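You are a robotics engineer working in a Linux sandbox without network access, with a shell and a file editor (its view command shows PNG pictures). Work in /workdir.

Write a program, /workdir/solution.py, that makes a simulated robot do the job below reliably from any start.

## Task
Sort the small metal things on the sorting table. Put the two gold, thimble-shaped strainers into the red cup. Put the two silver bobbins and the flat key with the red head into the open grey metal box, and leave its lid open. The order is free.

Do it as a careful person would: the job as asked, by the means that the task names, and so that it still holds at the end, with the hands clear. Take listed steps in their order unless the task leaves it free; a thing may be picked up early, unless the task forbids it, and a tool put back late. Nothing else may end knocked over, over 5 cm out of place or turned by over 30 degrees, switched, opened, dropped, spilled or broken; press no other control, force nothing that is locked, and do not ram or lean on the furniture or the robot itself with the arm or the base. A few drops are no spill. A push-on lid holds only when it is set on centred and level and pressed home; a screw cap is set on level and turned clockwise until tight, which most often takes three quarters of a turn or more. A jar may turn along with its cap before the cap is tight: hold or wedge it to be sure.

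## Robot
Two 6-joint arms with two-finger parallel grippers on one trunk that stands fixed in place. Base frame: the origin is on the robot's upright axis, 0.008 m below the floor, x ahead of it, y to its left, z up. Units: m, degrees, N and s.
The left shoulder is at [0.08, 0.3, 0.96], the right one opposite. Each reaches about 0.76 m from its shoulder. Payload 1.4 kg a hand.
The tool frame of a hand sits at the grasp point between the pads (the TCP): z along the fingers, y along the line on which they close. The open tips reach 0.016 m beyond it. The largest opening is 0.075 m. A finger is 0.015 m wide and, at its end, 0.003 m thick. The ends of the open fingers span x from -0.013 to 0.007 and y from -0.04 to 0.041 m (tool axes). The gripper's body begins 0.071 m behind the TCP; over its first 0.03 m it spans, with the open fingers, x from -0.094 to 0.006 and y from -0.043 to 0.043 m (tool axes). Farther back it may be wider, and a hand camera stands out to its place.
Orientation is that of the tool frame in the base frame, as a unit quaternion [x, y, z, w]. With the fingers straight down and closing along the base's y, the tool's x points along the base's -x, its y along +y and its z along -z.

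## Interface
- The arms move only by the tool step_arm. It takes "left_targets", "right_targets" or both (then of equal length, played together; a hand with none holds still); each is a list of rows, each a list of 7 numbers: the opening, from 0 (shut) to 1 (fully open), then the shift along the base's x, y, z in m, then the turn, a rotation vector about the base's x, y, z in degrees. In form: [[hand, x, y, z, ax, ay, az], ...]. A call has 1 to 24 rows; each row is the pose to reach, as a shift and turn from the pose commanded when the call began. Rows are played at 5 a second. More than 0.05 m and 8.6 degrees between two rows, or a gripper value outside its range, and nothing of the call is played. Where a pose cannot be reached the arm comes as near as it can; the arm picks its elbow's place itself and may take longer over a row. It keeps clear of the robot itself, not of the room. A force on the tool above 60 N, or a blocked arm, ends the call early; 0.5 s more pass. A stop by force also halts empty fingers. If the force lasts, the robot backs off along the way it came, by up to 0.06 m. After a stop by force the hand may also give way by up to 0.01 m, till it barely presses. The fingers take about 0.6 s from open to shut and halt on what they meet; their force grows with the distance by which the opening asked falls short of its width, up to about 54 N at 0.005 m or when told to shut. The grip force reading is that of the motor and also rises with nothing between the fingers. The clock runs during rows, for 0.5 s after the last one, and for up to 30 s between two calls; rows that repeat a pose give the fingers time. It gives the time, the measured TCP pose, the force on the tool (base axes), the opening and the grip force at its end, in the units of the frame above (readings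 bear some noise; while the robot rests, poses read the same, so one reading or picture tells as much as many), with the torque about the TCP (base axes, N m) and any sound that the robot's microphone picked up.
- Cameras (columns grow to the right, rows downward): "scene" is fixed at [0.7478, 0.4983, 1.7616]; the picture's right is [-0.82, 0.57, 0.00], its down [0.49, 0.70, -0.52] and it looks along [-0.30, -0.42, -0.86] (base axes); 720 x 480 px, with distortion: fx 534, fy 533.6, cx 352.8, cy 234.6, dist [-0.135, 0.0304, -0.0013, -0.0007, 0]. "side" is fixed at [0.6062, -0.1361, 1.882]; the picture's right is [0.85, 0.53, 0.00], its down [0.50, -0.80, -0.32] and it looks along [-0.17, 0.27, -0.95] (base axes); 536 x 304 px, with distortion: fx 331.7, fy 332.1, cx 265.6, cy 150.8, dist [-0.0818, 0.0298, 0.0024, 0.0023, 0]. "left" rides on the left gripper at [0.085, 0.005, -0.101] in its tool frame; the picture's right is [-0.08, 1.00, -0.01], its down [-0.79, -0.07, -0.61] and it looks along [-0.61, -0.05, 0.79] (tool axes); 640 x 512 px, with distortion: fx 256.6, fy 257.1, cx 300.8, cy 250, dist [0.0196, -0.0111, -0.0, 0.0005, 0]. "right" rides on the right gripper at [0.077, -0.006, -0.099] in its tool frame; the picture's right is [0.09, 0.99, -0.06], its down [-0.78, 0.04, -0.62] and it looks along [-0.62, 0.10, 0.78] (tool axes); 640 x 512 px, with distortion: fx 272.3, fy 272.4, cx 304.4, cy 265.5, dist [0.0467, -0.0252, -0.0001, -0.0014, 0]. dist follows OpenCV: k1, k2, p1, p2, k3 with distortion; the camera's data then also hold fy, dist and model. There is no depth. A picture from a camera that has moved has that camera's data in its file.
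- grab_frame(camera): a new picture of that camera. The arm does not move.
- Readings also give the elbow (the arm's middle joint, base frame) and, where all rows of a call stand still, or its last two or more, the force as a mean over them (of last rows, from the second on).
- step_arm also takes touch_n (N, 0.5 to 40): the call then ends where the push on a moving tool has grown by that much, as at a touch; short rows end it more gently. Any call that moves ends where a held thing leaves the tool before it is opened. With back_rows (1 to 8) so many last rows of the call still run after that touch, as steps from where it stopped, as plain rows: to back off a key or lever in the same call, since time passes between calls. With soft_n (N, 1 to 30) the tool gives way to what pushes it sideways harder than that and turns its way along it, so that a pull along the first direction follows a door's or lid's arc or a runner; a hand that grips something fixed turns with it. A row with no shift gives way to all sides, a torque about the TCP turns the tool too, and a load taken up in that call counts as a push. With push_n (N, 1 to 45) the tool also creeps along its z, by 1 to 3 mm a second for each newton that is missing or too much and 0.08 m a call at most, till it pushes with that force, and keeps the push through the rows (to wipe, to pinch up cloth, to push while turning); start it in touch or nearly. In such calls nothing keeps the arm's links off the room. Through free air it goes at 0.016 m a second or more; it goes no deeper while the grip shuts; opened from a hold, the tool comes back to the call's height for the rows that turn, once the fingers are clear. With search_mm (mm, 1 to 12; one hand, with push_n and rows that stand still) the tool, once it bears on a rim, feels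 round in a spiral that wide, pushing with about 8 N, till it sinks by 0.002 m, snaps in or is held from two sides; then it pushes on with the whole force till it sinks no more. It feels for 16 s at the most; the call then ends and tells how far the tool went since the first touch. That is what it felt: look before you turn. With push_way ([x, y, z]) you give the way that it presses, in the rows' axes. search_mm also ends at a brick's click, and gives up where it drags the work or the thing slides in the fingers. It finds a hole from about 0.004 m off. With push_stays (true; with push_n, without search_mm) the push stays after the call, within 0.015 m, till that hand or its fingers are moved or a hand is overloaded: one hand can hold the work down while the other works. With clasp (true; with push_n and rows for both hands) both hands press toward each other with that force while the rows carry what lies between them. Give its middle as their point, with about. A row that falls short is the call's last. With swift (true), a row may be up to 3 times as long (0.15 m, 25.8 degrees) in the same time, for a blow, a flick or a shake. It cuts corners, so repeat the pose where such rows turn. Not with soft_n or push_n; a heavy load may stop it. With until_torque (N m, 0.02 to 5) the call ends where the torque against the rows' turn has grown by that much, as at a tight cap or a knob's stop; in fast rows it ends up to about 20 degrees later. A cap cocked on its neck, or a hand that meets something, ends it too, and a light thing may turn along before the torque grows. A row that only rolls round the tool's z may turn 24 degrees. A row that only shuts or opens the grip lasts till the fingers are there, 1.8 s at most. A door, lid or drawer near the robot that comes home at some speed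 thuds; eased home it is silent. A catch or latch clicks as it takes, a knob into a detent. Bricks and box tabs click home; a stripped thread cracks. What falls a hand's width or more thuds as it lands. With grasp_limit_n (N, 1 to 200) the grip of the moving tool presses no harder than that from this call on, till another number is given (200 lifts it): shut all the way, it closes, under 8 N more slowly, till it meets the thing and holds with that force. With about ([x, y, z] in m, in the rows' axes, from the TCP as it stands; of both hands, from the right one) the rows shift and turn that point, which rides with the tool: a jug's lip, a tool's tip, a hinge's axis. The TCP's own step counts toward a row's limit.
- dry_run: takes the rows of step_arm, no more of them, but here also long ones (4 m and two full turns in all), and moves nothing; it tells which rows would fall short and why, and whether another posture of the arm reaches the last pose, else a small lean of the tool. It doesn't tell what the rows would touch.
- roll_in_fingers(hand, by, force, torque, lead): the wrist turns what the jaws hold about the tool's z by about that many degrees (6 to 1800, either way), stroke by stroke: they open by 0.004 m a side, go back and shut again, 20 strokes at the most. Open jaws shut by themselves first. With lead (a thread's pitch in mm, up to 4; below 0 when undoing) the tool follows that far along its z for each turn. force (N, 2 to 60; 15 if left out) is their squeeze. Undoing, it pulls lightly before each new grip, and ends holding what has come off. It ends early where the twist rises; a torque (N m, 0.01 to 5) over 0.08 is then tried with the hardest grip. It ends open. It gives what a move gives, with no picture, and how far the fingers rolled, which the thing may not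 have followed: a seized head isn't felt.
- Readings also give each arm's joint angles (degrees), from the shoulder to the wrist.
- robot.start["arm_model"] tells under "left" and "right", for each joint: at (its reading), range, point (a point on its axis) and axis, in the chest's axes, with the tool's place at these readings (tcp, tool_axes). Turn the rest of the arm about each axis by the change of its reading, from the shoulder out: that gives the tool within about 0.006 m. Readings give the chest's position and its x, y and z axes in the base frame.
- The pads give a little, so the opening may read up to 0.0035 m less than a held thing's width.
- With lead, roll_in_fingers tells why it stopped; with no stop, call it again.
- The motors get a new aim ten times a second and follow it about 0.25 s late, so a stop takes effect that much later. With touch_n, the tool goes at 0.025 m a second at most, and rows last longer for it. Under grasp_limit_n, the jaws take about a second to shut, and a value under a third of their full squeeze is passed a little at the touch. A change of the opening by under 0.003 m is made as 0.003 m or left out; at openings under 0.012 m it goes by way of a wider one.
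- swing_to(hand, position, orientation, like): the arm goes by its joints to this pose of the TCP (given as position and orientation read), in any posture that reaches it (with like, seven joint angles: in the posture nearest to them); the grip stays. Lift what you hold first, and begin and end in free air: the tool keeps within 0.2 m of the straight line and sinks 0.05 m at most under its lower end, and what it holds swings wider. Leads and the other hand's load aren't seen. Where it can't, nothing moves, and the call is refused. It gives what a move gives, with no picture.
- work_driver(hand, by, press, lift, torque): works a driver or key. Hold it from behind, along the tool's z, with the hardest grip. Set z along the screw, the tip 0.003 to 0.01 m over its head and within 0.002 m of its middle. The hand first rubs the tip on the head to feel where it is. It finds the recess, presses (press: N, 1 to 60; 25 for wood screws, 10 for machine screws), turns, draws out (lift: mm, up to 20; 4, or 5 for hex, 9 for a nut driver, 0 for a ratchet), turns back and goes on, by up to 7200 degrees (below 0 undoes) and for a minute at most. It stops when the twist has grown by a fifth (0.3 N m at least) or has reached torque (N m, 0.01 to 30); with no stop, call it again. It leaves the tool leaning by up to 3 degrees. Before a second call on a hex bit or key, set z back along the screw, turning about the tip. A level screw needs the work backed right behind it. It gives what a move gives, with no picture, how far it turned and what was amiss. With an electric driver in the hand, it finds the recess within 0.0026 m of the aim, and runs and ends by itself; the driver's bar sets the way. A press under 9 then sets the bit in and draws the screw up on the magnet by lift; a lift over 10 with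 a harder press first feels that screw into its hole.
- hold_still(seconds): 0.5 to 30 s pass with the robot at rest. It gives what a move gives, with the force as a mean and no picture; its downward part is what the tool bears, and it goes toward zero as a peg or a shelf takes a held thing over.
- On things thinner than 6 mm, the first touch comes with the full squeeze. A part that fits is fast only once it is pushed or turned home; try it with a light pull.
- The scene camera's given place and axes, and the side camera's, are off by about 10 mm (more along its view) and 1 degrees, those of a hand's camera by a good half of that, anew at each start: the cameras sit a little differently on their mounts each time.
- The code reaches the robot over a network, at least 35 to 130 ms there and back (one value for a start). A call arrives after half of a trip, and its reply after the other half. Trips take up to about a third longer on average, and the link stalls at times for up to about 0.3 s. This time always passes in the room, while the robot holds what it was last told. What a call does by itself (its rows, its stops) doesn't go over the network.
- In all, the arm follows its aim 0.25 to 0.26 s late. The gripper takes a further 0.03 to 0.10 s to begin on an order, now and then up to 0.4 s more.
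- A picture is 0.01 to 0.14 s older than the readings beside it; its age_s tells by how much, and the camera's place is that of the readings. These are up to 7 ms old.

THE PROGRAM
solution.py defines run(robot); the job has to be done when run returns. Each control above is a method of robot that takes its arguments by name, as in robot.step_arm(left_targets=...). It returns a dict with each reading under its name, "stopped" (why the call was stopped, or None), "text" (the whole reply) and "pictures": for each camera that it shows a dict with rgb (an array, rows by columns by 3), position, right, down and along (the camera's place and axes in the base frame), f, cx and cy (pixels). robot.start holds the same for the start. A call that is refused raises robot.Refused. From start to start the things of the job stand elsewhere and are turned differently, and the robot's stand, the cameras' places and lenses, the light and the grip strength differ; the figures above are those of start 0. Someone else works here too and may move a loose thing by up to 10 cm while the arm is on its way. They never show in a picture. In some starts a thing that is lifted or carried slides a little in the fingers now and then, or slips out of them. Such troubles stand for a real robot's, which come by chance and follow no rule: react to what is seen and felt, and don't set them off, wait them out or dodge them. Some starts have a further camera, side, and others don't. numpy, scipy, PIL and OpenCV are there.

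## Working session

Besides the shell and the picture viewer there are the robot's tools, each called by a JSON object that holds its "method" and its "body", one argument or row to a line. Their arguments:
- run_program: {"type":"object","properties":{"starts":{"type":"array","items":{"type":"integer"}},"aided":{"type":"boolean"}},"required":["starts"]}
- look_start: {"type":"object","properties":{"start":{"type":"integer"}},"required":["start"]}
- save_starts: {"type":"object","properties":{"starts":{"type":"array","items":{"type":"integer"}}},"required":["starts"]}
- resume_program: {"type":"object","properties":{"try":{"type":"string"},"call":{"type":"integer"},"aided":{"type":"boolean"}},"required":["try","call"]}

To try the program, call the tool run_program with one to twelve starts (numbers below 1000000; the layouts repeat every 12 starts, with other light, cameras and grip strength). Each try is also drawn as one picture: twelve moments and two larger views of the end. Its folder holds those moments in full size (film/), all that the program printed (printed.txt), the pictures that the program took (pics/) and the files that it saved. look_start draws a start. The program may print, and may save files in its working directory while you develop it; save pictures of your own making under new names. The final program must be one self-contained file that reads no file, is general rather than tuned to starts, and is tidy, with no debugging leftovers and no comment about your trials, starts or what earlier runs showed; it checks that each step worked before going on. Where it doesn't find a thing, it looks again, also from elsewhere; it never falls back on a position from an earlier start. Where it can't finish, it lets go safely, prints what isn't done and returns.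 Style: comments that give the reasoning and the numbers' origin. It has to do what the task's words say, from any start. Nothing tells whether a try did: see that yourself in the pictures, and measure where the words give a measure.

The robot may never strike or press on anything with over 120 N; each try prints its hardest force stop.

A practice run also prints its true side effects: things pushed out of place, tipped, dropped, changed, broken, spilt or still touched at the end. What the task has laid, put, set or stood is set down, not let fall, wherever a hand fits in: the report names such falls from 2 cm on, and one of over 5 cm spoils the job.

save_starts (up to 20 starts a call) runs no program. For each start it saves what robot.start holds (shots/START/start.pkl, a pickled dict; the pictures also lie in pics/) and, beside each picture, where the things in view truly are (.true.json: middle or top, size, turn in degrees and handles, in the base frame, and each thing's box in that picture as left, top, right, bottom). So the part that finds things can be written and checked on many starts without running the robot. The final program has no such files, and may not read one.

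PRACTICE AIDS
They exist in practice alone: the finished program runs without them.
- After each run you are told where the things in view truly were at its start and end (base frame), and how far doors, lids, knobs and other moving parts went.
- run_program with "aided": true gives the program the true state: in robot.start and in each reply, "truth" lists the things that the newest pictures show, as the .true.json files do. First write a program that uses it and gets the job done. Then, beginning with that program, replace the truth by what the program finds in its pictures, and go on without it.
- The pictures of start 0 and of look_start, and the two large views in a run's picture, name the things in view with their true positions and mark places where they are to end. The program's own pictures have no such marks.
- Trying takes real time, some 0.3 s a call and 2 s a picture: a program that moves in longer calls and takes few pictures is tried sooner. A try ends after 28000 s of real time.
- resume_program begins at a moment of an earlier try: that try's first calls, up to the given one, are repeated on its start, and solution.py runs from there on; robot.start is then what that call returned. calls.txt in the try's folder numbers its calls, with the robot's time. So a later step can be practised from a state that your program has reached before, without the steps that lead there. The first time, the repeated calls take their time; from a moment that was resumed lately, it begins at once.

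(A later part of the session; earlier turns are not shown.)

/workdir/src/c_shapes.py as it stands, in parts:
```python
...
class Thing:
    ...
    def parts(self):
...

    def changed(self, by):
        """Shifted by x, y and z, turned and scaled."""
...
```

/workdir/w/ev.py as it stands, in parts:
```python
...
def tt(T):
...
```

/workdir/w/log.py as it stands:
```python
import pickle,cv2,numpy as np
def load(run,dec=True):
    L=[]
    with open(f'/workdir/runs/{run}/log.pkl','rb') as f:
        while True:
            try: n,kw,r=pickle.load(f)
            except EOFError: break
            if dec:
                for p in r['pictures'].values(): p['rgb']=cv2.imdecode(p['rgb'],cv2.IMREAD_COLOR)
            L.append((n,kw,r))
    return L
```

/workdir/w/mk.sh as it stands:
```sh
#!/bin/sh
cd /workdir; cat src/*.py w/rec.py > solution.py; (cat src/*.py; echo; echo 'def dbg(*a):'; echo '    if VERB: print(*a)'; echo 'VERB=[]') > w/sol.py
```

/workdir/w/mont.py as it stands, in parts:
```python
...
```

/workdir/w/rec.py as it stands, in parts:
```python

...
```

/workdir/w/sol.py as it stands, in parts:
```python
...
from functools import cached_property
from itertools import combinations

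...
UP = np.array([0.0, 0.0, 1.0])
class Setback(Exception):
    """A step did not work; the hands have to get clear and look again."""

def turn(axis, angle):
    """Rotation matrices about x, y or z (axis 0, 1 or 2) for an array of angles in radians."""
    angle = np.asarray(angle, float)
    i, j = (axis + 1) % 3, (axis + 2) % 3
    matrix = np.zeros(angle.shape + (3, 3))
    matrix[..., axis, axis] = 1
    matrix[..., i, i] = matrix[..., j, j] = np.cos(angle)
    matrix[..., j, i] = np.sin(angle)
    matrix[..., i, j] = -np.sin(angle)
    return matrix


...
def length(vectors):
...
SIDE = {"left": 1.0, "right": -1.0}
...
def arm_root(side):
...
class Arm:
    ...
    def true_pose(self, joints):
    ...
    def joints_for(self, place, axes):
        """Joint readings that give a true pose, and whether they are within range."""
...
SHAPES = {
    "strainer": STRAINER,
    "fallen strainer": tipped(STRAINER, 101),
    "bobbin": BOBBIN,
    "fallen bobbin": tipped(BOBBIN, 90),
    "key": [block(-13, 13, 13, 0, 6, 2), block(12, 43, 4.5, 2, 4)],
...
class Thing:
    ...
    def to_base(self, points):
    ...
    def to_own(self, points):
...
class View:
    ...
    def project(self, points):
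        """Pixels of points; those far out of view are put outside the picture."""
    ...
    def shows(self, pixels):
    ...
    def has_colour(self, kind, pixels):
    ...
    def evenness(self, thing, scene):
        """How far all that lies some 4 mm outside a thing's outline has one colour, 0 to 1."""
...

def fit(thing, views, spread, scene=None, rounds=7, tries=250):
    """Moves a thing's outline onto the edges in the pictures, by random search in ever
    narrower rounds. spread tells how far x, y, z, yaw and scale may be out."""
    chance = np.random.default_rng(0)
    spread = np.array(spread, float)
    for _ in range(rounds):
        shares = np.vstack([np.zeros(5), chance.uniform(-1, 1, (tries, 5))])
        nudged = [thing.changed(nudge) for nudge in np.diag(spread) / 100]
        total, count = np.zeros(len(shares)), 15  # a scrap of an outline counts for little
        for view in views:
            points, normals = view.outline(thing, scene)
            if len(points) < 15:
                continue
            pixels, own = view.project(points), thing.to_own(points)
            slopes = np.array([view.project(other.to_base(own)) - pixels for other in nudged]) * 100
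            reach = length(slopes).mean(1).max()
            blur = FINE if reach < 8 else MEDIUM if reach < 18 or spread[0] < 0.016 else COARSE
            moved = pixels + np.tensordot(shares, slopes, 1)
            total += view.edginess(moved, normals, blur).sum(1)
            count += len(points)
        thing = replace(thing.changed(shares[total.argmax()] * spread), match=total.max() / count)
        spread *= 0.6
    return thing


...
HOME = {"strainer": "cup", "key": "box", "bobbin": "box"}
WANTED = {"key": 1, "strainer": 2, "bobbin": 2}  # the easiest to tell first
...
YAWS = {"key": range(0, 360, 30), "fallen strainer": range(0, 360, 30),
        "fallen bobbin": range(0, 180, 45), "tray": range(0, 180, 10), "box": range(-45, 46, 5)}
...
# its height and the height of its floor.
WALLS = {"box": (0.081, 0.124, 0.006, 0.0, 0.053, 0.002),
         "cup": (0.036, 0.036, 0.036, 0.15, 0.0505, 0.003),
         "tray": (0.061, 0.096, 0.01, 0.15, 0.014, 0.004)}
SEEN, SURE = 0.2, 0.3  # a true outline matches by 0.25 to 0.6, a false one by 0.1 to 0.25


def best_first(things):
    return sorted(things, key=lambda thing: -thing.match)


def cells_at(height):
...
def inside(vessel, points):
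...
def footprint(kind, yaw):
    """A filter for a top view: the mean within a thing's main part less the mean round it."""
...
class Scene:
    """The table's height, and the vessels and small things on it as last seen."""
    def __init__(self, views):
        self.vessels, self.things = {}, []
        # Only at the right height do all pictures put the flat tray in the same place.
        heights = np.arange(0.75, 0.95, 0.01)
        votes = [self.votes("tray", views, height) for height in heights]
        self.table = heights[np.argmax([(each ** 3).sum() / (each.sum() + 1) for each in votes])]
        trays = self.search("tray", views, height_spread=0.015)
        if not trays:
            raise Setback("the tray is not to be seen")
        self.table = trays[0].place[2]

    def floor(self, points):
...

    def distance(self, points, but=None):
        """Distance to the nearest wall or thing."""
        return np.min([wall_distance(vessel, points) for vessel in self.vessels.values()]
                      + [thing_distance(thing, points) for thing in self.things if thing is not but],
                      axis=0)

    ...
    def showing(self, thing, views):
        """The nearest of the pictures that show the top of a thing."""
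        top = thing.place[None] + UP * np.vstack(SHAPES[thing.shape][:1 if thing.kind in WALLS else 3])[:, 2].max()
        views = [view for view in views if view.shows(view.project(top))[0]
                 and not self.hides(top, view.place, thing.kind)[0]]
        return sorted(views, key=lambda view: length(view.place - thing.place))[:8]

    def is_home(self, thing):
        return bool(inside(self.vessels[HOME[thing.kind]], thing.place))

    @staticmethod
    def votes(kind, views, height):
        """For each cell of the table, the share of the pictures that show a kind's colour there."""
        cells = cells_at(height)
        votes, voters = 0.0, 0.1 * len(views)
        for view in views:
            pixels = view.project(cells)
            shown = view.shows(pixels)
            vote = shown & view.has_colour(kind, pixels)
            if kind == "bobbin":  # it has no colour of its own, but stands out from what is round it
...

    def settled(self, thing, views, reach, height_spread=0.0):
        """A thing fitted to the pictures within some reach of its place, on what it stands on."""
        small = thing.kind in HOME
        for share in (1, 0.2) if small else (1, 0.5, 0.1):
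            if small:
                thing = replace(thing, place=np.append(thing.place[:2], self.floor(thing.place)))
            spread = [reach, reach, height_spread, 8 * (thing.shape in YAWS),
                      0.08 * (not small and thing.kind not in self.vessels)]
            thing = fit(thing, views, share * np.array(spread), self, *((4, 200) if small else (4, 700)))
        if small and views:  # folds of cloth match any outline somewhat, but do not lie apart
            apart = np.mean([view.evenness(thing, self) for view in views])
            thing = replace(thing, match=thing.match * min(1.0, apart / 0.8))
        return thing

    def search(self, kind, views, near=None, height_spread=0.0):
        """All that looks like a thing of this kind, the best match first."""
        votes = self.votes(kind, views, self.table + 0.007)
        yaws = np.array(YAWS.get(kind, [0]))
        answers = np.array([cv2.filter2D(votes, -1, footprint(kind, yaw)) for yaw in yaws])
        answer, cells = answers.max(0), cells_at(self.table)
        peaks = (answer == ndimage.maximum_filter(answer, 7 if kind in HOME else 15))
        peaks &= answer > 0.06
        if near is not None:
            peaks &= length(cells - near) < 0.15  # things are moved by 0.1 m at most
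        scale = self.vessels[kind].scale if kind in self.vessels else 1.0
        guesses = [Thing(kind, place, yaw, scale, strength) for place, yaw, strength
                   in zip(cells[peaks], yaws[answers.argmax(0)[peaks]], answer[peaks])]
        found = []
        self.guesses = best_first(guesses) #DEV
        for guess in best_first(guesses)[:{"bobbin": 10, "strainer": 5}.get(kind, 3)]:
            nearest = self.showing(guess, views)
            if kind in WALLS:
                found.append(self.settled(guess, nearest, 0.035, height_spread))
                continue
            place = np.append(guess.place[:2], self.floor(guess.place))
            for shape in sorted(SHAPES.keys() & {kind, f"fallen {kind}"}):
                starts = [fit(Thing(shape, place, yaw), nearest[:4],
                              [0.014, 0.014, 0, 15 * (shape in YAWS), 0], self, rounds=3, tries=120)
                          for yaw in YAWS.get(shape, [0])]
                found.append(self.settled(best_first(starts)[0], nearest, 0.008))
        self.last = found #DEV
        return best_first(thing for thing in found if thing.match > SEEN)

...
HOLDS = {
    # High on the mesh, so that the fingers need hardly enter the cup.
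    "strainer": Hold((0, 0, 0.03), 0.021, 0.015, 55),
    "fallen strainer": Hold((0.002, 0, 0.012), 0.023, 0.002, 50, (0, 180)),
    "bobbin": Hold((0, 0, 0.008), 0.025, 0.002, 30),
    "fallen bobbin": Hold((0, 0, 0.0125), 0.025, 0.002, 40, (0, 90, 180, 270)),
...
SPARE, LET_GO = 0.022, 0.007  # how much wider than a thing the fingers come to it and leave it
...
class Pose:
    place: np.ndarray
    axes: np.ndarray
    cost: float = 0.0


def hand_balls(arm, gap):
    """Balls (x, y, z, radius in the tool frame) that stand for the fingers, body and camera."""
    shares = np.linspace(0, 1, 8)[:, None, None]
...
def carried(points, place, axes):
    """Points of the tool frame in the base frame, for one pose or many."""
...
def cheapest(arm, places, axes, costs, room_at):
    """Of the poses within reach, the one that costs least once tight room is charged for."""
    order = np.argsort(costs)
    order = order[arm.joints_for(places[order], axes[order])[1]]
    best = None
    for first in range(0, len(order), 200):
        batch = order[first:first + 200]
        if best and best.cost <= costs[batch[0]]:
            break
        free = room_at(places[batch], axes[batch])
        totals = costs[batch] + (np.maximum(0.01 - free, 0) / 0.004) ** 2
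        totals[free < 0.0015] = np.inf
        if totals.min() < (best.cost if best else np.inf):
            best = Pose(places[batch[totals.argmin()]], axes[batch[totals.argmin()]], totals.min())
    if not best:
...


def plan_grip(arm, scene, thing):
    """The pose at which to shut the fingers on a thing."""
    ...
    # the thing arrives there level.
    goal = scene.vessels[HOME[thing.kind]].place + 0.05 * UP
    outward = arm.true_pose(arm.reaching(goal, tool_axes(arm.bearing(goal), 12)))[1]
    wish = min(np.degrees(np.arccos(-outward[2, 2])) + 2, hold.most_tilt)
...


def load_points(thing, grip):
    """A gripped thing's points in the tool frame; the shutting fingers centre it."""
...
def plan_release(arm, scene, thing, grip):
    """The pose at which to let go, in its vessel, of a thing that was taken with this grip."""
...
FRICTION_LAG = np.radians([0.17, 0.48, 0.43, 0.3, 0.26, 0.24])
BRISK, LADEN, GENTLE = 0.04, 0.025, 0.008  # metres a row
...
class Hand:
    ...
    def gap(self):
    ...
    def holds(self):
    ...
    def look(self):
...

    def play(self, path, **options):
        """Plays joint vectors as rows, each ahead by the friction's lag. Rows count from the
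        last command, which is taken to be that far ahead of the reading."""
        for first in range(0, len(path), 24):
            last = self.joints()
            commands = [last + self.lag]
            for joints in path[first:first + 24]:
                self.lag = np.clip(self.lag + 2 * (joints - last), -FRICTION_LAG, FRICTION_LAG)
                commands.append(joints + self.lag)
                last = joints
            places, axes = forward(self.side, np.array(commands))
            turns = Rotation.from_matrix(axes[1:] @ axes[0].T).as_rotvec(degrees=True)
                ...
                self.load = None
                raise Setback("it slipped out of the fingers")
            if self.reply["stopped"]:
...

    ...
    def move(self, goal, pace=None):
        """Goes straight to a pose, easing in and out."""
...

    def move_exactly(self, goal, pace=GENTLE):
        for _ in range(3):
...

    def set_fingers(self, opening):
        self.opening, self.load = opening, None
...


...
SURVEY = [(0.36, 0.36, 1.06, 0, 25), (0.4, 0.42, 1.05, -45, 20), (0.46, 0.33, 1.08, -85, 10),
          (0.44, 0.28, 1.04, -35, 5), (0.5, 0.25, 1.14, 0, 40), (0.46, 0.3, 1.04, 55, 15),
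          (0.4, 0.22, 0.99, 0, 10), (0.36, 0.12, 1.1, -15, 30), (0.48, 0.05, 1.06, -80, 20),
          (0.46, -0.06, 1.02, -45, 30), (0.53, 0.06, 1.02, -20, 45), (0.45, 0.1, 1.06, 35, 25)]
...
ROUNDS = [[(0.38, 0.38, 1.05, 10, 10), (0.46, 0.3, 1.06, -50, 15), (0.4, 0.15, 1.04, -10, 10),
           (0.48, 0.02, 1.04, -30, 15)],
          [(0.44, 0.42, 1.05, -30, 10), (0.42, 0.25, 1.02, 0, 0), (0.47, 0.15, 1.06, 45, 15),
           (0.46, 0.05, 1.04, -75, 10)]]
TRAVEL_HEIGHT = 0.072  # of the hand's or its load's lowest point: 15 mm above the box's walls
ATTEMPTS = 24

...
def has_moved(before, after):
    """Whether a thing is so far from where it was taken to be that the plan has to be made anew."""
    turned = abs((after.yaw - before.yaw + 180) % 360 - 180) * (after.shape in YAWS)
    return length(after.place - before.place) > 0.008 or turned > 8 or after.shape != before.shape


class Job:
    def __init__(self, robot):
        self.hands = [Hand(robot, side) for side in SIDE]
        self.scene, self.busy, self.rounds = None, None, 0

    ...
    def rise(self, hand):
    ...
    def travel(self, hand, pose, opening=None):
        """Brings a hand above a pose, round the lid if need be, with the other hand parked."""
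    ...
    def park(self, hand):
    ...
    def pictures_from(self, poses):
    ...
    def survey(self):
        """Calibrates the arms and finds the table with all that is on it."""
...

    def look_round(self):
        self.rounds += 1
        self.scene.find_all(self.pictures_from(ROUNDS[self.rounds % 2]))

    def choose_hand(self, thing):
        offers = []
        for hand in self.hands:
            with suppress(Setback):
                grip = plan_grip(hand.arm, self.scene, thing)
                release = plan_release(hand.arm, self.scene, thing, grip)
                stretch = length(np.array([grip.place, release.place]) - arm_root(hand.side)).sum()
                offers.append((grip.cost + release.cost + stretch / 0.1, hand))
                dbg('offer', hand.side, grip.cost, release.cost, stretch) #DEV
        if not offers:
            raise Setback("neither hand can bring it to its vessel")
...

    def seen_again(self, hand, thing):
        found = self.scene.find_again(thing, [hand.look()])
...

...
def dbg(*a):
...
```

```bash
cd /workdir && python - <<'EOF'
def sub(p,a,b,end=None):
    s=open(p).read(); i=s.index(a); j=i+len(a) if end is None else (len(s) if end=='' else s.index(end,i)); open(p,'w').write(s[:i]+b+s[j:])
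p='src/f_scene.py'
sub(p,'''WALLS = {"box": (0.081, 0.124, 0.006, 0.0, 0.053, 0.002),
         "cup": (0.036, 0.036, 0.036, 0.15, 0.0505, 0.003),''','''WALLS = {"box": (0.078, 0.119, 0.006, 0.08, 0.053, 0.003),
         "cup": (0.036, 0.036, 0.036, 0.15, 0.0505, 0.004),''')
sub(p,'SEEN, SURE','''# About 0.6 of how well a true outline matches; chance matches nearly always stay below this.
LEAST_MATCH = {"bobbin": 0.2, "strainer": 0.24, "key": 0.27, "cup": 0.3, "tray": 0.33, "box": 0.21}
SURE = 1.25  # times that
''','\n\ndef best_first')
sub(p,'''def best_first(things):
    return sorted(things, key=lambda thing: -thing.match)
''','''def certainty(thing):
    return thing.match / LEAST_MATCH[thing.kind]


def best_first(things):
    return sorted(things, key=lambda thing: -thing.match)
''')
sub(p,'self.vessels, self.things = {}, []','self.vessels, self.things, self.failures = {}, [], []')
sub(p,'        top = thing.place[None]','''        height = WALLS[thing.kind][4] if thing.kind in WALLS else SHAPES[thing.shape][-1][:, 2].max()
        top = thing.place[None] + height * UP
''','        views = [view for view in views if view.shows')
sub(p,'    @staticmethod\n    def votes','''    def tries(self, thing):
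        """How often a hand has set out in vain for something at this place."""
        return sum(length(place - thing.place) < 0.02 for place in self.failures)

    @staticmethod
    def votes''')
sub(p,'    def settled','''    def vessel_at(self, guess, views, height_spread):
        """A vessel fitted to the pictures from a rough guess."""
        spread = np.array([0.035, 0.035, height_spread, 8 * (guess.shape in YAWS), 0.08])
        for share in (1, 0.5, 0.1):
            guess = fit(guess, views, share * spread, self, tries=700)
        return guess

    def thing_at(self, shape, place, views):
        """A small thing of this shape fitted to the pictures from a rough place."""
        turnable = shape in YAWS
        thing = best_first(fit(self.grounded(Thing(shape, place, yaw)), views[:4],
                               [0.014, 0.014, 0, 15 * turnable, 0], self, rounds=3, tries=120)
                           for yaw in YAWS.get(shape, [0]))[0]
        for share in (1, 0.2):
            spread = share * np.array([0.008, 0.008, 0, 8 * turnable, 0])
            thing = fit(self.grounded(thing), views, spread, self)
        # Chance matches come easier to folds of cloth, which do not lie apart from all else, to
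        # what only a picture or two show, and to the fallen shapes, which are free to turn.
        apart = np.mean([view.evenness(thing, self) for view in views])
        trust = min(1, apart / 0.8) * min(1, (len(views) + 1) / 4) * 0.9 ** (shape != thing.kind)
        return replace(thing, match=thing.match * trust)

    def search(self, kind, views, height_spread=0.0):
        """All that looks like a thing of this kind, the best match first."""
        votes = self.votes(kind, views, self.table + 0.007)
        yaws = np.array(YAWS.get(kind, [0]))
        answers = np.array([cv2.filter2D(votes, -1, footprint(kind, yaw)) for yaw in yaws])
        answer = answers.max(0)
        peaks = answer == ndimage.maximum_filter(answer, 7 if kind in HOME else 15)
        peaks &= answer > 0.06
        guesses = [Thing(kind, place, yaw, match=strength) for place, yaw, strength
                   in zip(cells_at(self.table)[peaks], yaws[answers.argmax(0)[peaks]], answer[peaks])]
        found = []
        self.guesses = best_first(guesses) #DEV
        for guess in best_first(guesses)[:{"bobbin": 10, "strainer": 5}.get(kind, 3)]:
            nearest = self.showing(guess, views)
            if nearest and kind in WALLS:
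                found.append(self.vessel_at(guess, nearest, height_spread))
            elif nearest:
                found += [self.thing_at(shape, guess.place, nearest)
                          for shape in (kind, f"fallen {kind}") if shape in SHAPES]
        self.last = found #DEV
        dbg('search', kind, len(views), *[f'{t.shape[:3]} {t.place[:2].round(3)} {t.match:.2f};' for t in best_first(found)[:6] if certainty(t) > .8]) #DEV
        return best_first(thing for thing in found if certainty(thing) > 1)

    def remeasured(self, thing, views, reach=0.005):
        """A known thing or vessel as fresh pictures show it at about its place."""
        spread = np.array([reach, reach, 0, 4 * (thing.shape in YAWS), 0])
        found = fit(fit(thing, views, spread, self, tries=400), views, spread / 5, self)
        dbg('   again', thing.shape, thing.place, np.round((found.place - thing.place) * 1000, 1), round(found.yaw - thing.yaw), round(found.match * 100)) #DEV
        return found

    def is_changed(self, view):
        """Whether something that is out on the table, near and in sight, is clearly gone."""
        known = [*self.vessels.values(), *(thing for thing in self.things if not self.is_home(thing))]
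        return any(certainty(self.remeasured(thing, [view])) < 0.6 for thing in known
                   if length(thing.place - view.place) < 0.3 and self.showing(thing, [view]))

    def update(self, old, new):
        if old.kind in WALLS:  # what lies in a vessel goes along with it
            self.vessels[old.kind] = new
            self.things = [replace(thing, place=new.to_base(old.to_own(thing.place)))
                           if inside(old, thing.place) else thing for thing in self.things]
        else:
            self.things = [new if thing is old else thing for thing in self.things]

    def find_vessel(self, kind, views):
        """Finds a vessel where it was, or else anywhere."""
        known = self.vessels.get(kind)
        found = [self.remeasured(known, self.showing(known, views) or views)] if known else []
        if not found or certainty(found[0]) < (1 if len(views) == 1 else 1.5):
            found = best_first(found + self.search(kind, views))
        if not found or certainty(found[0]) < 1:
            raise Setback(f"the {kind} is not to be seen")
        self.update(known or found[0], found[0])
        return found[0]

    def find_all(self, views):
        """Finds everything afresh. What has been put away may be hidden by its vessel's walls,
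        so it is taken to be there still unless it is seen more surely elsewhere."""
        for kind in WALLS:
            self.find_vessel(kind, views)
        put_away, self.things = best_first(filter(self.is_home, self.things)), []
        for kind, count in WANTED.items():
            others = len(self.things)
            for thing in self.search(kind, views):
                if self.distance(thing.place + 0.004 * UP) > 0.006:  # or it is part of another
                    self.things.append(thing)
            seen, unseen = self.things[others:], [thing for thing in put_away if thing.kind == kind]
            for thing in filter(self.is_home, seen):
                unseen = sorted(unseen, key=lambda other: length(other.place - thing.place))[1:]
            self.things[others:] = sorted(
                seen + unseen, key=lambda thing: 0.1 * self.tries(thing) - certainty(thing))[:count]
        dbg('all', round(self.table, 4), *[f'\\n     {t.shape} {t.place.round(4)} {t.yaw:.0f} {t.scale:.2f} {t.match:.2f}' for t in [*self.vessels.values(), *self.things]]) #DEV


''','')
sub(p,'    def distance(self','''    def grounded(self, thing):
        return replace(thing, place=np.append(thing.place[:2], self.floor(thing.place)))

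    def distance(self''')
sub('src/d_views.py','rounds=7, tries=250','rounds=4, tries=200')

p='src/g_plan.py'
sub(p,'''    order = np.argsort(costs)
    order = order[arm.joints_for(places[order], axes[order])[1]]
''','''    joints, possible = arm.joints_for(places, axes)
    # The straighter the elbow, the less surely the hand stops where it is sent.
    costs = costs + (np.maximum(45 - np.degrees(joints[:, 2]), 0) / 15) ** 2
    order = np.argsort(costs)
    order = order[possible[order]]
''')
sub(p,'''    goal = scene.vessels[HOME[thing.kind]].place + 0.05 * UP
''','''    goal = scene.vessels[HOME[thing.kind]].place + [0.01, 0, 0.05]
''')
sub(p,'''    cost: float = 0.0
''','''    cost: float = 0.0

    def shifted(self, by):
        return Pose(self.place + by, self.axes)
''')

p='src/h_hand.py'
sub(p,'    def play','''    def play(self, path, **options):
        """Plays joint vectors as rows, each ahead by the friction's lag. Rows count from the
        last command, which is taken to be that far ahead of the reading."""
        # On a short way it is unsure which joints turn back, and a wrong guess would overshoot.
        far = length(self.arm.true_pose(path[-1])[0] - self.pose().place) > 0.022
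        for first in range(0, len(path), 24):
            last = self.joints()
            commands = [last + self.lag]
            for joints in path[first:first + 24]:
                self.lag = np.clip(self.lag + 2 * far * (joints - last), -FRICTION_LAG, FRICTION_LAG)
''','                commands.append')
sub(p,'    def move_exactly','''    def lower(self, goal):
        """Comes down to a pose in steps, each making up for what the last one missed.
        Returns how far above it the hand stays, which is much if it rests on something."""
        self.move(goal.shifted(0.012 * UP), GENTLE)
        for _ in range(2):
            if 0.0025 < self.pose().place[2] - goal.place[2] < 0.025:
                self.move(goal, GENTLE)
        return self.pose().place[2] - goal.place[2]

''','    def set_fingers')

p='src/i_job.py'
sub(p,'ATTEMPTS = 24','ATTEMPTS, TRIES_AT_ONE_PLACE = 30, 4')
sub(p,'or turned > 8 or after.shape != before.shape','or turned > 7')
sub(p,'self.scene, self.busy, self.rounds = None, None, 0','self.scene, self.busy, self.rounds = None, None, cycle(ROUNDS)')
sub('src/a_base.py','import combinations','import combinations, cycle')
sub(p,'    def look_round','''    def look_round(self):
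        """Looks over the table, and from more places for as long as something is in doubt."""
        views = []
        for poses in (next(self.rounds), next(self.rounds), SURVEY[1::2]):
            views = views[-8:] + self.pictures_from(poses)
            self.scene.find_all(views)
            if not self.in_doubt():
                return

    def in_doubt(self):
        sure = [thing for thing in self.scene.things if certainty(thing) > SURE]
        return len(sure) < sum(WANTED.values())

''','    def choose_hand')
sub(p,'    def seen_again','''    def seen_again(self, thing, view):
        """A thing as a close picture shows it. One that has been found at the same place again
        after a setback is there, even if the light makes it faint from this side."""
        found = self.scene.remeasured(thing, [view])
        if certainty(found) < (0.7 if self.scene.tries(thing) else 1):
            raise Setback(f"the {thing.kind} is no longer where it was")
        self.scene.update(thing, found)
        return found

    def pick(self, hand, thing):
        """Grips a thing. Returns it as last seen, and the pose of the grip."""
        hold = HOLDS[thing.shape]
        self.travel(hand, plan_grip(hand.arm, self.scene, thing), hold.width + SPARE)
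        view = hand.look()
        thing = self.seen_again(thing, view)
        if not self.scene.tries(thing) and self.scene.is_changed(view):
            raise Setback("something near it has been moved")
        # A last look from just above it, where the arm's errors are the same as in the grip.
        grip, planned_for = plan_grip(hand.arm, self.scene, thing), thing
        self.travel(hand, grip)
        hand.move(grip.shifted(0.03 * UP), LADEN)
        thing = self.seen_again(thing, hand.look())
        if has_moved(planned_for, thing):
            raise Setback(f"the {thing.kind} has been moved")
        grip = grip.shifted(thing.place - planned_for.place)
        if hand.lower(grip) > 0.011:
            raise Setback("something is in the hand's way")
        hand.set_fingers(0)
        dbg('gripped', thing.shape, thing.place, hand.gap(), hand.pose().place - grip.place) #DEV
        if not 0.4 * hold.width < hand.gap() < hold.width + 0.013:
            hand.set_fingers(hold.width + SPARE)
            raise Setback(f"the fingers missed the {thing.kind}")
        self.scene.things.remove(thing)
        hand.load = load_points(thing, hand.pose())
        return thing, hand.pose()

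    def bring_over(self, hand, thing, grip):
        """Carries a gripped thing to above its vessel. Returns the pose at which to let go."""
        scene = self.scene
        for _ in range(4):
            vessel = scene.vessels[HOME[thing.kind]]
            self.travel(hand, plan_release(hand.arm, scene, thing, grip))
            view = hand.look()
            if not has_moved(vessel, scene.find_vessel(vessel.kind, [view])):
                release = plan_release(hand.arm, scene, thing, grip)
                self.travel(hand, release)
                return release
        raise Setback(f"the {vessel.kind} does not stay in one place")

    def as_left(self, hand, thing, grip):
        """Where a gripped thing comes to lie if it leaves the hand now."""
        pose = hand.pose()
        motion = pose.axes @ grip.axes.T
        return self.scene.grounded(replace(
            thing, place=pose.place + motion @ (thing.place - grip.place),
            yaw=thing.yaw + np.degrees(np.arctan2(motion[1, 0], motion[0, 0])),
            match=1.3 * LEAST_MATCH[thing.kind]))

    def put(self, hand, thing, grip):
        """Sets a gripped thing down in its vessel, and looks whether it is there."""
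        scene, kind = self.scene, HOME[thing.kind]
        release = self.bring_over(hand, thing, grip)
        hand.lower(release)
        foot = carried(hand.load, hand.pose().place, hand.pose().axes)[:, 2].min()
        if foot > scene.table + WALLS[kind][4] - 0.005:
            raise Setback(f"the {thing.kind} does not go down into the {kind}")
        thing = self.as_left(hand, thing, grip)
        dbg('release', thing.place, 'fall', round(foot - thing.place[2], 4), 'tip', np.degrees(np.arccos(min(1, (release.axes @ grip.axes.T)[2, 2]))).round(), release.cost) #DEV
        hand.set_fingers(hand.gap() + LET_GO)
        scene.things.append(thing)
        self.rise(hand)
        view, vessel = hand.look(), scene.vessels[kind]
        found = scene.remeasured(thing, [view])
        if certainty(found) > 1:
            scene.update(thing, replace(found, match=1.5 * LEAST_MATCH[thing.kind]))
        if has_moved(vessel, scene.find_vessel(kind, [view])):
            raise Setback(f"the {kind} has been moved")

    def put_back(self, hand, grip):
        with suppress(Setback):
            self.travel(hand, grip)
        with suppress(Setback):
            pose = hand.pose()
            hand.lower(pose.shifted((grip.place - pose.place) * UP))
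        hand.set_fingers(hand.gap() + LET_GO)

    def sort(self, thing):
        dbg('== sort', thing.shape, thing.place) #DEV
        hand = self.choose_hand(thing)
        thing, grip = self.pick(hand, thing)
        try:
            self.put(hand, thing, grip)
        except Slip:
            self.scene.things.append(self.as_left(hand, thing, grip))
            raise
        finally:
            if hand.holds():
                self.put_back(hand, grip)

    def waiting(self):
        """What is still to be sorted: what is sure and untried first, and of that the tall
        strainers, as they stand in the hands' way."""
        scene = self.scene
        things = [thing for thing in scene.things
                  if not scene.is_home(thing) and scene.tries(thing) < TRIES_AT_ONE_PLACE]
        return sorted(things, key=lambda thing: (
            certainty(thing) < SURE, scene.tries(thing) // 2, thing.kind != "strainer",
            length(thing.place - scene.vessels[HOME[thing.kind]].place)))

    def missing(self):
        home = Counter(thing.kind for thing in self.scene.things if self.scene.is_home(thing))
        return Counter(WANTED) - home

    def work(self):
        """Looks and sorts in turn, until a look shows nothing more to be done."""
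        for _ in range(ATTEMPTS):
            thing = None
            try:
                first_look = not self.scene
                if first_look:
                    self.survey()
                if not first_look or self.in_doubt():
                    self.look_round()
                if not self.waiting():
                    return
                while self.waiting():
                    thing = self.waiting()[0]
                    self.sort(thing)
            except Setback as setback:
                print(f"Looking again, as {setback}.")
                dbg('SETBACK', setback) #DEV
                if thing:
                    self.scene.failures.append(thing.place)


def run(robot):
    job = Job(robot)
    job.work()
    with suppress(Setback):
        if job.busy:
            job.park(job.busy)
    for kind, count in (job.missing() if job.scene else WANTED).items():
        print(f"Not done: {count} x {kind} not in the {HOME[kind]}.")
''','')
sub('src/a_base.py','''

def turn(''','''

class Slip(Setback):
    """What a hand carried has left its fingers."""


def turn(''')
sub('src/h_hand.py','raise Setback("it slipped out of the fingers")','raise Slip("the load slipped out of the fingers")')
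sub('src/i_job.py','''        for poses in (next(self.rounds), next(self.rounds), SURVEY[1::2]):
            views = views[-8:] + self.pictures_from(poses)''','''        for _ in ROUNDS:
            views = views[-8:] + self.pictures_from(next(self.rounds))''')
EOF
cat > w/sub.py <<'EOF'
def sub(p,a,b,end=None):
    p='/workdir/src/'+[f for f in __import__('os').listdir('/workdir/src') if f.startswith(p) and f.endswith('.py')][0]
    s=open(p).read(); i=s.index(a); j=i+len(a) if end is None else (len(s) if end=='' else s.index(end,i)); open(p,'w').write(s[:i]+b+s[j:])
EOF
cd w; sh mk.sh; cat > det2.py <<'EOF'
from t3 import *
import sol
for run in sys.argv[1:]:
    arms,V,T=pickle.load(open(f'C_{run}.pkl','rb')); S=[v for v in V if v.survey]; t0=time.time(); T=tt(T)
    try: sc=Scene(S); sc.find_all(S)
    except Setback as e: print(run,e); continue
    print(run[-2:],f'z{(sc.table-T[0].place[2])*1000:.1f}',*[f'{t.shape[:3]} {min(length((t.place-u.place)[:2]) for u in T if u.kind==t.kind)*1000:.0f}mm {certainty(t):.2f}|' for t in [*sc.vessels.values(),*sc.things]],round(time.time()-t0),flush=True)
    pickle.dump(sc,open(f'S_{run}.pkl','wb'))
EOF
export OMP_NUM_THREADS=1 OPENBLAS_NUM_THREADS=1; python det2.py 005_start{24..29} >o1 2>&1 & python det2.py 005_start{30..35} > o2 2>&1; wait; cat o1 o2
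```

```text
24 z-2.0 box 1mm 1.56| cup 4mm 1.63| tra 3mm 1.60| key 1mm 1.61| str 2mm 1.91| str 1mm 1.36| bob 1mm 1.80| 9
25 z-5.4 box 1mm 1.62| cup 1mm 1.87| tra 1mm 1.66| key 2mm 1.44| str 1mm 2.37| str 1mm 1.36| bob 1mm 1.91| bob 1mm 1.83| 9
26 z-4.9 box 1mm 1.49| cup 1mm 1.75| tra 3mm 1.42| key 1mm 1.60| str 2mm 2.16| str 2mm 1.53| bob 1mm 1.79| bob 1mm 1.76| 9
27 z-4.8 box 4mm 1.29| cup 2mm 1.88| tra 2mm 1.51| key 1mm 1.73| str 2mm 1.85| str 1mm 1.52| bob 1mm 1.85| bob 2mm 1.39| 9
28 z-8.8 box 3mm 1.56| cup 2mm 1.71| tra 2mm 1.36| key 3mm 1.55| str 4mm 1.63| str 2mm 1.63| bob 2mm 1.60| bob 3mm 1.48| 9
29 z-3.7 box 1mm 1.54| cup 4mm 1.66| tra 2mm 1.46| key 1mm 1.36| str 1mm 1.80| str 1mm 1.61| bob 1mm 1.57| bob 1mm 1.44| 9
30 z-5.9 box 1mm 1.44| cup 5mm 1.75| tra 1mm 1.65| key 2mm 1.60| str 1mm 1.79| bob 0mm 1.78| bob 1mm 1.70| 9
31 z-6.0 box 2mm 1.47| cup 1mm 1.83| tra 1mm 1.54| key 2mm 1.36| str 0mm 2.01| str 1mm 1.35| bob 1mm 1.57| bob 7mm 1.25| 9
32 z-3.6 box 4mm 1.42| cup 1mm 1.93| tra 1mm 1.59| key 0mm 1.52| str 1mm 2.03| str 1mm 1.49| bob 1mm 1.95| bob 1mm 1.81| 9
33 z-5.1 box 23mm 1.00| cup 1mm 2.01| tra 1mm 1.60| key 2mm 1.48| str 0mm 2.05| str 0mm 1.59| bob 1mm 2.07| bob 1mm 1.75| 9
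34 z-5.6 box 2mm 1.73| cup 2mm 1.77| tra 1mm 1.60| key 1mm 1.72| str 2mm 2.25| str 0mm 1.58| bob 2mm 1.84| bob 1mm 1.66| 9
35 z-4.1 box 2mm 1.45| cup 3mm 1.91| tra 2mm 1.67| key 1mm 1.64| str 3mm 2.21| str 1mm 1.68| bob 1mm 1.96| bob 1mm 1.66| 9
```

```bash
cd /workdir/w && cat > t9.py <<'EOF'
from t3 import *
rng=np.random.default_rng(0)
for run in sys.argv[1:]:
    arms,V,T=pickle.load(open(f'C_{run}.pkl','rb')); S=[v for v in V if v.survey]; t0=time.time(); b=[t for t in tt(T) if t.kind=='box'][0]; sc=pickle.load(open(f'S_{run}.pkl','rb')); sc.vessels={}; out=run[-2:]
    for k in range(4):
        U=S if k==0 else [S[i] for i in [*rng.choice(10,4,False),*(10+rng.choice(10,4,False))]]
        sc.search('box',U); f=best_first(sc.last)[0]; g=sc.guesses[0]
        out+=f' | g{np.int32((g.place-b.place)[:2]*1000)} {g.yaw-b.yaw:.0f} > {length((f.place-b.place)[:2])*1000:.0f}mm {f.yaw-b.yaw:.0f} s{(f.scale-b.scale)*100:.0f} {f.match:.2f}'
    print(out,round(time.time()-t0),flush=True)
EOF
export OMP_NUM_THREADS=1 OPENBLAS_NUM_THREADS=1; python t9.py 005_start{24..29} >o1 2>&1 & python t9.py 005_start{30..35} > o2 2>&1; wait; cat o1 o2
```

```text
24 | g[25 10] -2 > 1mm 0 s-0 0.33 | g[-6  6] 3 > 2mm 1 s-0 0.35 | g[ 337 -361] -2 > 1mm 0 s-0 0.34 | g[-2  2] -2 > 6mm 1 s-1 0.32 3
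25 | g[30  2] 5 > 1mm -0 s0 0.34 | g[50  2] 5 > 357mm -2 s6 0.23 | g[22  6] 5 > 1mm -0 s0 0.35 | g[26  2] 0 > 0mm -0 s0 0.37 3
26 | g[ 330 -366] 0 > 1mm 0 s-0 0.31 | g[2 9] 0 > 1mm 0 s-0 0.36 | g[ 330 -374] 0 > 1mm 0 s0 0.34 | g[ 330 -366] 0 > 0mm 1 s-0 0.33 3
27 | g[16 -2] -1 > 4mm -1 s0 0.27 | g[16 -6] -1 > 6mm -1 s1 0.24 | g[16  5] -1 > 4mm -0 s-0 0.31 | g[16 -2] -1 > 5mm -1 s1 0.27 3
28 | g[13 19] 3 > 3mm 0 s0 0.33 | g[13 -4] 3 > 3mm -0 s0 0.34 | g[ 293 -356] 3 > 3mm -0 s1 0.30 | g[ 9 -4] 3 > 3mm -0 s-0 0.32 3
29 | g[ 332 -349] -4 > 1mm 0 s-0 0.32 | g[ 332 -285] -4 > 540mm 4 s9 0.22 | g[ 332 -341] -4 > 2mm 1 s-1 0.27 | g[28  6] -4 > 1mm 0 s-1 0.28 3
30 | g[29  4] 5 > 1mm -0 s-0 0.30 | g[25  4] 5 > 1mm -0 s-0 0.32 | g[29  4] 5 > 2mm -0 s-0 0.35 | g[ 293 -387] 5 > 1mm -0 s-1 0.31 3
31 | g[11 13] -2 > 2mm 0 s1 0.31 | g[43 17] 3 > 49mm -0 s-2 0.26 | g[19 25] -2 > 8mm 2 s2 0.33 | g[3 5] 3 > 2mm 0 s1 0.40 3
32 | g[ 334 -331] 1 > 4mm 1 s0 0.30 | g[10 24] 1 > 0mm 0 s-0 0.34 | g[ 334 -335] 1 > 2mm 1 s1 0.34 | g[ 334 -331] 1 > 3mm 1 s1 0.42 3
33 | g[34  5] 7 > 23mm 3 s-1 0.21 | g[34  5] 2 > 758mm -1 s-3 0.25 | g[42  9] 7 > 2mm 1 s-0 0.34 | g[34  5] 7 > 4mm -0 s1 0.33 3
34 | g[41  3] 6 > 2mm -0 s0 0.36 | g[37  3] 1 > 730mm -0 s9 0.25 | g[41  3] 6 > 663mm 2 s8 0.23 | g[33  3] 1 > 730mm -0 s9 0.25 3
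35 | g[26 12] 3 > 2mm 0 s-0 0.31 | g[34 16] 3 > 3mm 0 s0 0.30 | g[26 32] 3 > 6mm 0 s0 0.32 | g[22 12] 3 > 3mm 0 s-1 0.31 3
```

```bash
cd /workdir/w && python - <<'EOF'
from sub import sub
sub('f','''        peaks &= answer > 0.06
''','''        cells = cells_at(self.table)
        reach = np.min([length((cells - arm_root(side))[..., :2]) for side in SIDE], 0)
        peaks &= (answer > 0.06) & (reach < 0.8)
''')
sub('f','zip(cells_at(self.table)[peaks]','zip(cells[peaks]')
sub('f','''        """A vessel fitted to the pictures from a rough guess."""''','''        """A vessel fitted to the pictures from a rough guess. Its walls and lid make it seem
        farther off than it is, so nearer places are tried as well."""
        spread = np.array([0.03, 0.03, height_spread, 7 * (guess.shape in YAWS), 0.06])
        fits = [guess.changed([-nearer, 0, 0, 0, 0]) for nearer in (0, 0.015, 0.03, 0.045)]
        for share in (1, 0.5, 0.2, 0.07):
            fits = [fit(each, views, share * spread, self, rounds=3, tries=500) for each in fits]
        return best_first(fits)[0]

''','    def thing_at')
EOF
sh mk.sh; sed -i 's/| g{np.int32((g.place-b.place)\[:2\]\*1000)} {g.yaw-b.yaw:.0f} >/|/; s/range(4):/range(6):/; s/{f.match:.2f}/{f.match:.2f} ({max([0]+[t.match for t in sc.last if length(t.place-b.place)>.03]):.2f})/' t9.py
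export OMP_NUM_THREADS=1 OPENBLAS_NUM_THREADS=1; python t9.py 005_start{24..29} >o1 2>&1 & python t9.py 005_start{30..35} > o2 2>&1; wait; cat o1 o2
```

```text
24 | 1mm 0 s-0 0.33 (0.13) | 1mm 1 s-0 0.35 (0.17) | 0mm 0 s-0 0.34 (0.16) | 6mm 1 s-1 0.32 (0.15) | 1mm 0 s-0 0.28 (0.17) | 1mm 0 s-0 0.39 (0.12) 10
25 | 1mm 0 s0 0.34 (0.19) | 0mm 0 s0 0.37 (0.20) | 1mm 0 s-0 0.37 (0.21) | 1mm -0 s0 0.33 (0.20) | 2mm 0 s0 0.35 (0.17) | 0mm 0 s0 0.27 (0.21) 9
26 | 1mm 0 s0 0.31 (0.18) | 1mm 0 s0 0.32 (0.23) | 1mm 0 s-0 0.33 (0.25) | 1mm 0 s0 0.35 (0.18) | 1mm 1 s-0 0.31 (0.26) | 1mm 0 s0 0.38 (0.16) 10
27 | 4mm 0 s-0 0.31 (0.15) | 3mm -0 s-0 0.25 (0.15) | 6mm -0 s1 0.28 (0.23) | 3mm -0 s-0 0.27 (0.12) | 6mm -0 s1 0.25 (0.24) | 6mm -0 s1 0.25 (0.20) 9
28 | 3mm 0 s0 0.33 (0.21) | 4mm 1 s0 0.27 (0.19) | 3mm 0 s0 0.31 (0.21) | 3mm -0 s0 0.29 (0.11) | 3mm 0 s0 0.27 (0.14) | 3mm -0 s1 0.24 (0.24) 10
29 | 1mm 0 s-0 0.32 (0.19) | 2mm 1 s-0 0.31 (0.26) | 1mm 0 s-1 0.35 (0.18) | 1mm 0 s-1 0.27 (0.11) | 1mm 0 s-1 0.28 (0.16) | 2mm 0 s-0 0.27 (0.19) 10
30 | 1mm -0 s-0 0.30 (0.16) | 1mm -0 s-0 0.32 (0.14) | 2mm -0 s-0 0.35 (0.15) | 1mm 0 s-1 0.31 (0.14) | 1mm -0 s-0 0.29 (0.23) | 1mm -0 s-0 0.34 (0.18) 10
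31 | 2mm 0 s1 0.31 (0.14) | 2mm 0 s1 0.41 (0.16) | 2mm 0 s1 0.35 (0.18) | 2mm 0 s1 0.37 (0.16) | 6mm 0 s1 0.39 (0.18) | 2mm 0 s1 0.36 (0.13) 12
32 | 4mm 1 s0 0.30 (0.17) | 3mm 1 s1 0.36 (0.15) | 12mm -2 s-6 0.20 (0.19) | 2mm 1 s1 0.28 (0.15) | 663mm 1 s-4 0.22 (0.22) | 4mm 0 s1 0.32 (0.18) 12
33 | 2mm 0 s0 0.34 (0.18) | 7mm 0 s1 0.32 (0.21) | 2mm 1 s-0 0.31 (0.20) | 2mm 0 s-0 0.31 (0.12) | 2mm 1 s0 0.33 (0.24) | 2mm -0 s0 0.30 (0.24) 11
34 | 3mm 0 s0 0.37 (0.18) | 5mm -1 s1 0.29 (0.19) | 3mm 0 s-0 0.34 (0.15) | 1mm -0 s0 0.32 (0.12) | 2mm 0 s0 0.29 (0.19) | 14mm 3 s9 0.21 (0.17) 9
35 | 2mm 0 s-0 0.31 (0.18) | 1mm 1 s-0 0.34 (0.25) | 2mm 1 s-0 0.33 (0.19) | 9mm 2 s0 0.27 (0.18) | 4mm 1 s-1 0.29 (0.23) | 5mm -0 s-0 0.30 (0.24) 10
```

```bash
cd /workdir/w && cat > t10.py <<'EOF'
from t3 import *
rng=np.random.default_rng(0)
def col(t,views):
    P=np.vstack([p.mean(0)+s*(p[::5]-p.mean(0)) for p in t.parts() for s in(.4,.8)]); a=b=0
    for v in views:
        u=v.project(P[None]); s=v.shows(u); a+=(s&v.has_colour(t.kind,u)).sum(); b+=s.sum()
    return a/(b+1)
for run in sys.argv[1:]:
    arms,V,T=pickle.load(open(f'C_{run}.pkl','rb')); S=[v for v in V if v.survey]; sc=pickle.load(open(f'S_{run}.pkl','rb')); sc.vessels={}; out=run[-2:]
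    for kind in WALLS:
      b=[t for t in tt(T) if t.kind==kind][0]; A=[];B=[]
      for k in range(4 if kind=='box' else 1):
        U=[S[i] for i in [*rng.choice(10,4,False),*(10+rng.choice(10,4,False))]]
        sc.search(kind,U)
        for f in sc.last:
            if length(f.place-b.place)<.02: A.append(int(col(f,sc.showing(f,U))*100))
            elif f.match>.17: B.append((int(f.match*100),int(col(f,sc.showing(f,U))*100)))
      out+=f' {kind} {A} {B}'
    print(out,flush=True)
EOF
export OMP_NUM_THREADS=1 OPENBLAS_NUM_THREADS=1; python t10.py 005_start{24..29} >o1 2>&1 & python t10.py 005_start{30..35} > o2 2>&1; wait; cat o1 o2
```

```text
24 box [81, 82, 81, 82, 82] [(17, 70)] cup [91] [] tray [85] [(23, 0)]
25 box [89, 89, 86, 92] [(21, 36), (19, 52), (20, 59), (17, 62), (21, 54)] cup [96] [] tray [97] [(28, 8)]
26 box [89, 88, 90, 89] [(18, 70), (26, 71), (19, 18), (22, 98), (21, 37)] cup [95] [] tray [78] [(17, 29)]
27 box [90, 91, 94, 96] [(24, 66), (18, 82), (20, 83), (17, 62)] cup [96] [] tray [83] []
28 box [87, 89, 90, 90] [(23, 52), (21, 79), (24, 66), (22, 73)] cup [95] [] tray [87] [(18, 6), (17, 8)]
29 box [88, 85, 87, 86] [(19, 58), (17, 56), (17, 71)] cup [93] [] tray [84] []
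30 box [92, 91, 86, 86] [(17, 70), (22, 75)] cup [94] [] tray [64] []
31 box [88, 88, 90, 88] [(17, 60), (17, 63)] cup [91] [(25, 51), (25, 51)] tray [86] []
32 box [87, 87, 86, 86] [(21, 55), (18, 63), (21, 87)] cup [96] [] tray [77] [(20, 27)]
33 box [91, 90, 90, 92] [(23, 82), (19, 67), (24, 94), (18, 73), (17, 69), (17, 69)] cup [96] [] tray [87] [(23, 8), (18, 4)]
34 box [80, 88, 89, 87] [(17, 51), (22, 57), (18, 90)] cup [95] [(23, 66)] tray [93] [(18, 5)]
35 box [88, 88, 86, 87] [(17, 61), (17, 61), (17, 75), (17, 76)] cup [94] [] tray [88] []
```

```bash
cd /workdir/w && python - <<'EOF'
from sub import sub
sub('f','    def find_vessel','''    def find_vessel(self, kind, views):
        """Finds a vessel where it was, or else anywhere; likeliest as near as things get moved."""
        known = self.vessels.get(kind)
        found = [self.remeasured(known, self.showing(known, views) or views)] if known else []
        if not found or certainty(found[0]) < SURE:
            found += self.search(kind, views)
        found = [vessel for vessel in found if certainty(vessel) > 1]
        if not found:
            raise Setback(f"the {kind} is not to be seen")
        known = known or found[0]
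        best = max(found, key=lambda vessel: vessel.match * np.interp(
            length(vessel.place - known.place), [0.01, 0.02, 0.12, 0.2], [1, 0.85, 0.85, 0.7]))
        self.update(known, best)
        return best

''','    def find_all')
sub('i','''        sure = [thing''','''        known = [*self.scene.vessels.values(), *self.scene.things]
        return sum(certainty(thing) > SURE for thing in known) < len(WALLS) + sum(WANTED.values())

''','    def choose_hand')
EOF
sh mk.sh; cat > rep.py <<'EOF'
import sys,glob,re
from ev import *
from log import load
for d in sorted(glob.glob(f'/workdir/runs/{sys.argv[1]}*')):
    run=d.split('/')[-1]; L=load(run,False); print('##',run); E=[]; last=None; pos={}
    for k,(n,kw,r) in enumerate(L):
        for h in SIDE:
            if h+'_position' in r: pos[h]=np.array(r[h+'_position'])
        if n!='step_arm' and r.get('truth'):
            T=tt(r['truth'])
            if last is None: last=T
            for t in T:
                same=[u for u in last if u.kind==t.kind]
                if not same or len(same)<len([u for u in T if u.kind==t.kind]): last=last+[t]; continue
                if min(length(u.place-t.place) for u in same)>.004:
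                    gone=[u for u in same if min(length(u.place-w.place) for w in T if w.kind==t.kind)>.004] or same
                    u=min(gone,key=lambda u:length(u.place-t.place)); last=[t if w is u else w for w in last]
                    if t.kind in WALLS or (abs(t.place[2]-u.place[2])<.02 and length(t.place-u.place)<.15): E.append((k,f'MOVED {t.kind} {u.place[:2].round(2).tolist()} by {np.int32((t.place-u.place)*1000)} yaw {t.yaw-u.yaw:.0f}'))
    for l in open(d+'/out.txt'):
        m=re.match(r'\[(\d+)\] *(.*)',l)
        if not m: continue
        k,s=int(m[1]),m[2]; N=[float(x) for x in re.findall(r'-?\d+\.?\d*(?:e-?\d+)?',s)]
        if s.startswith('gripped'): E.append((k,f'g {s.split("[")[0][8:]}{N[3]*1000:.0f} dz{N[6]*1000:.0f}'))
        elif s.startswith('release'): E.append((k,f'fall{N[3]*1000:.0f}'))
        elif s.startswith(('SETBACK','!!','cpu')): E.append((k,s[:150]))
        elif s.startswith('all'): E.append((k,f'ALL z{(N[0]-tt(L[0][2]["truth"])[0].place[2])*1000:.0f}' if k<60 and L[0][2].get('truth') else 'ALL'))
    print('; '.join(f'{k} {s}' for k,s in sorted(E,key=lambda e:e[0])))
EOF
```

```text
(no output)
```

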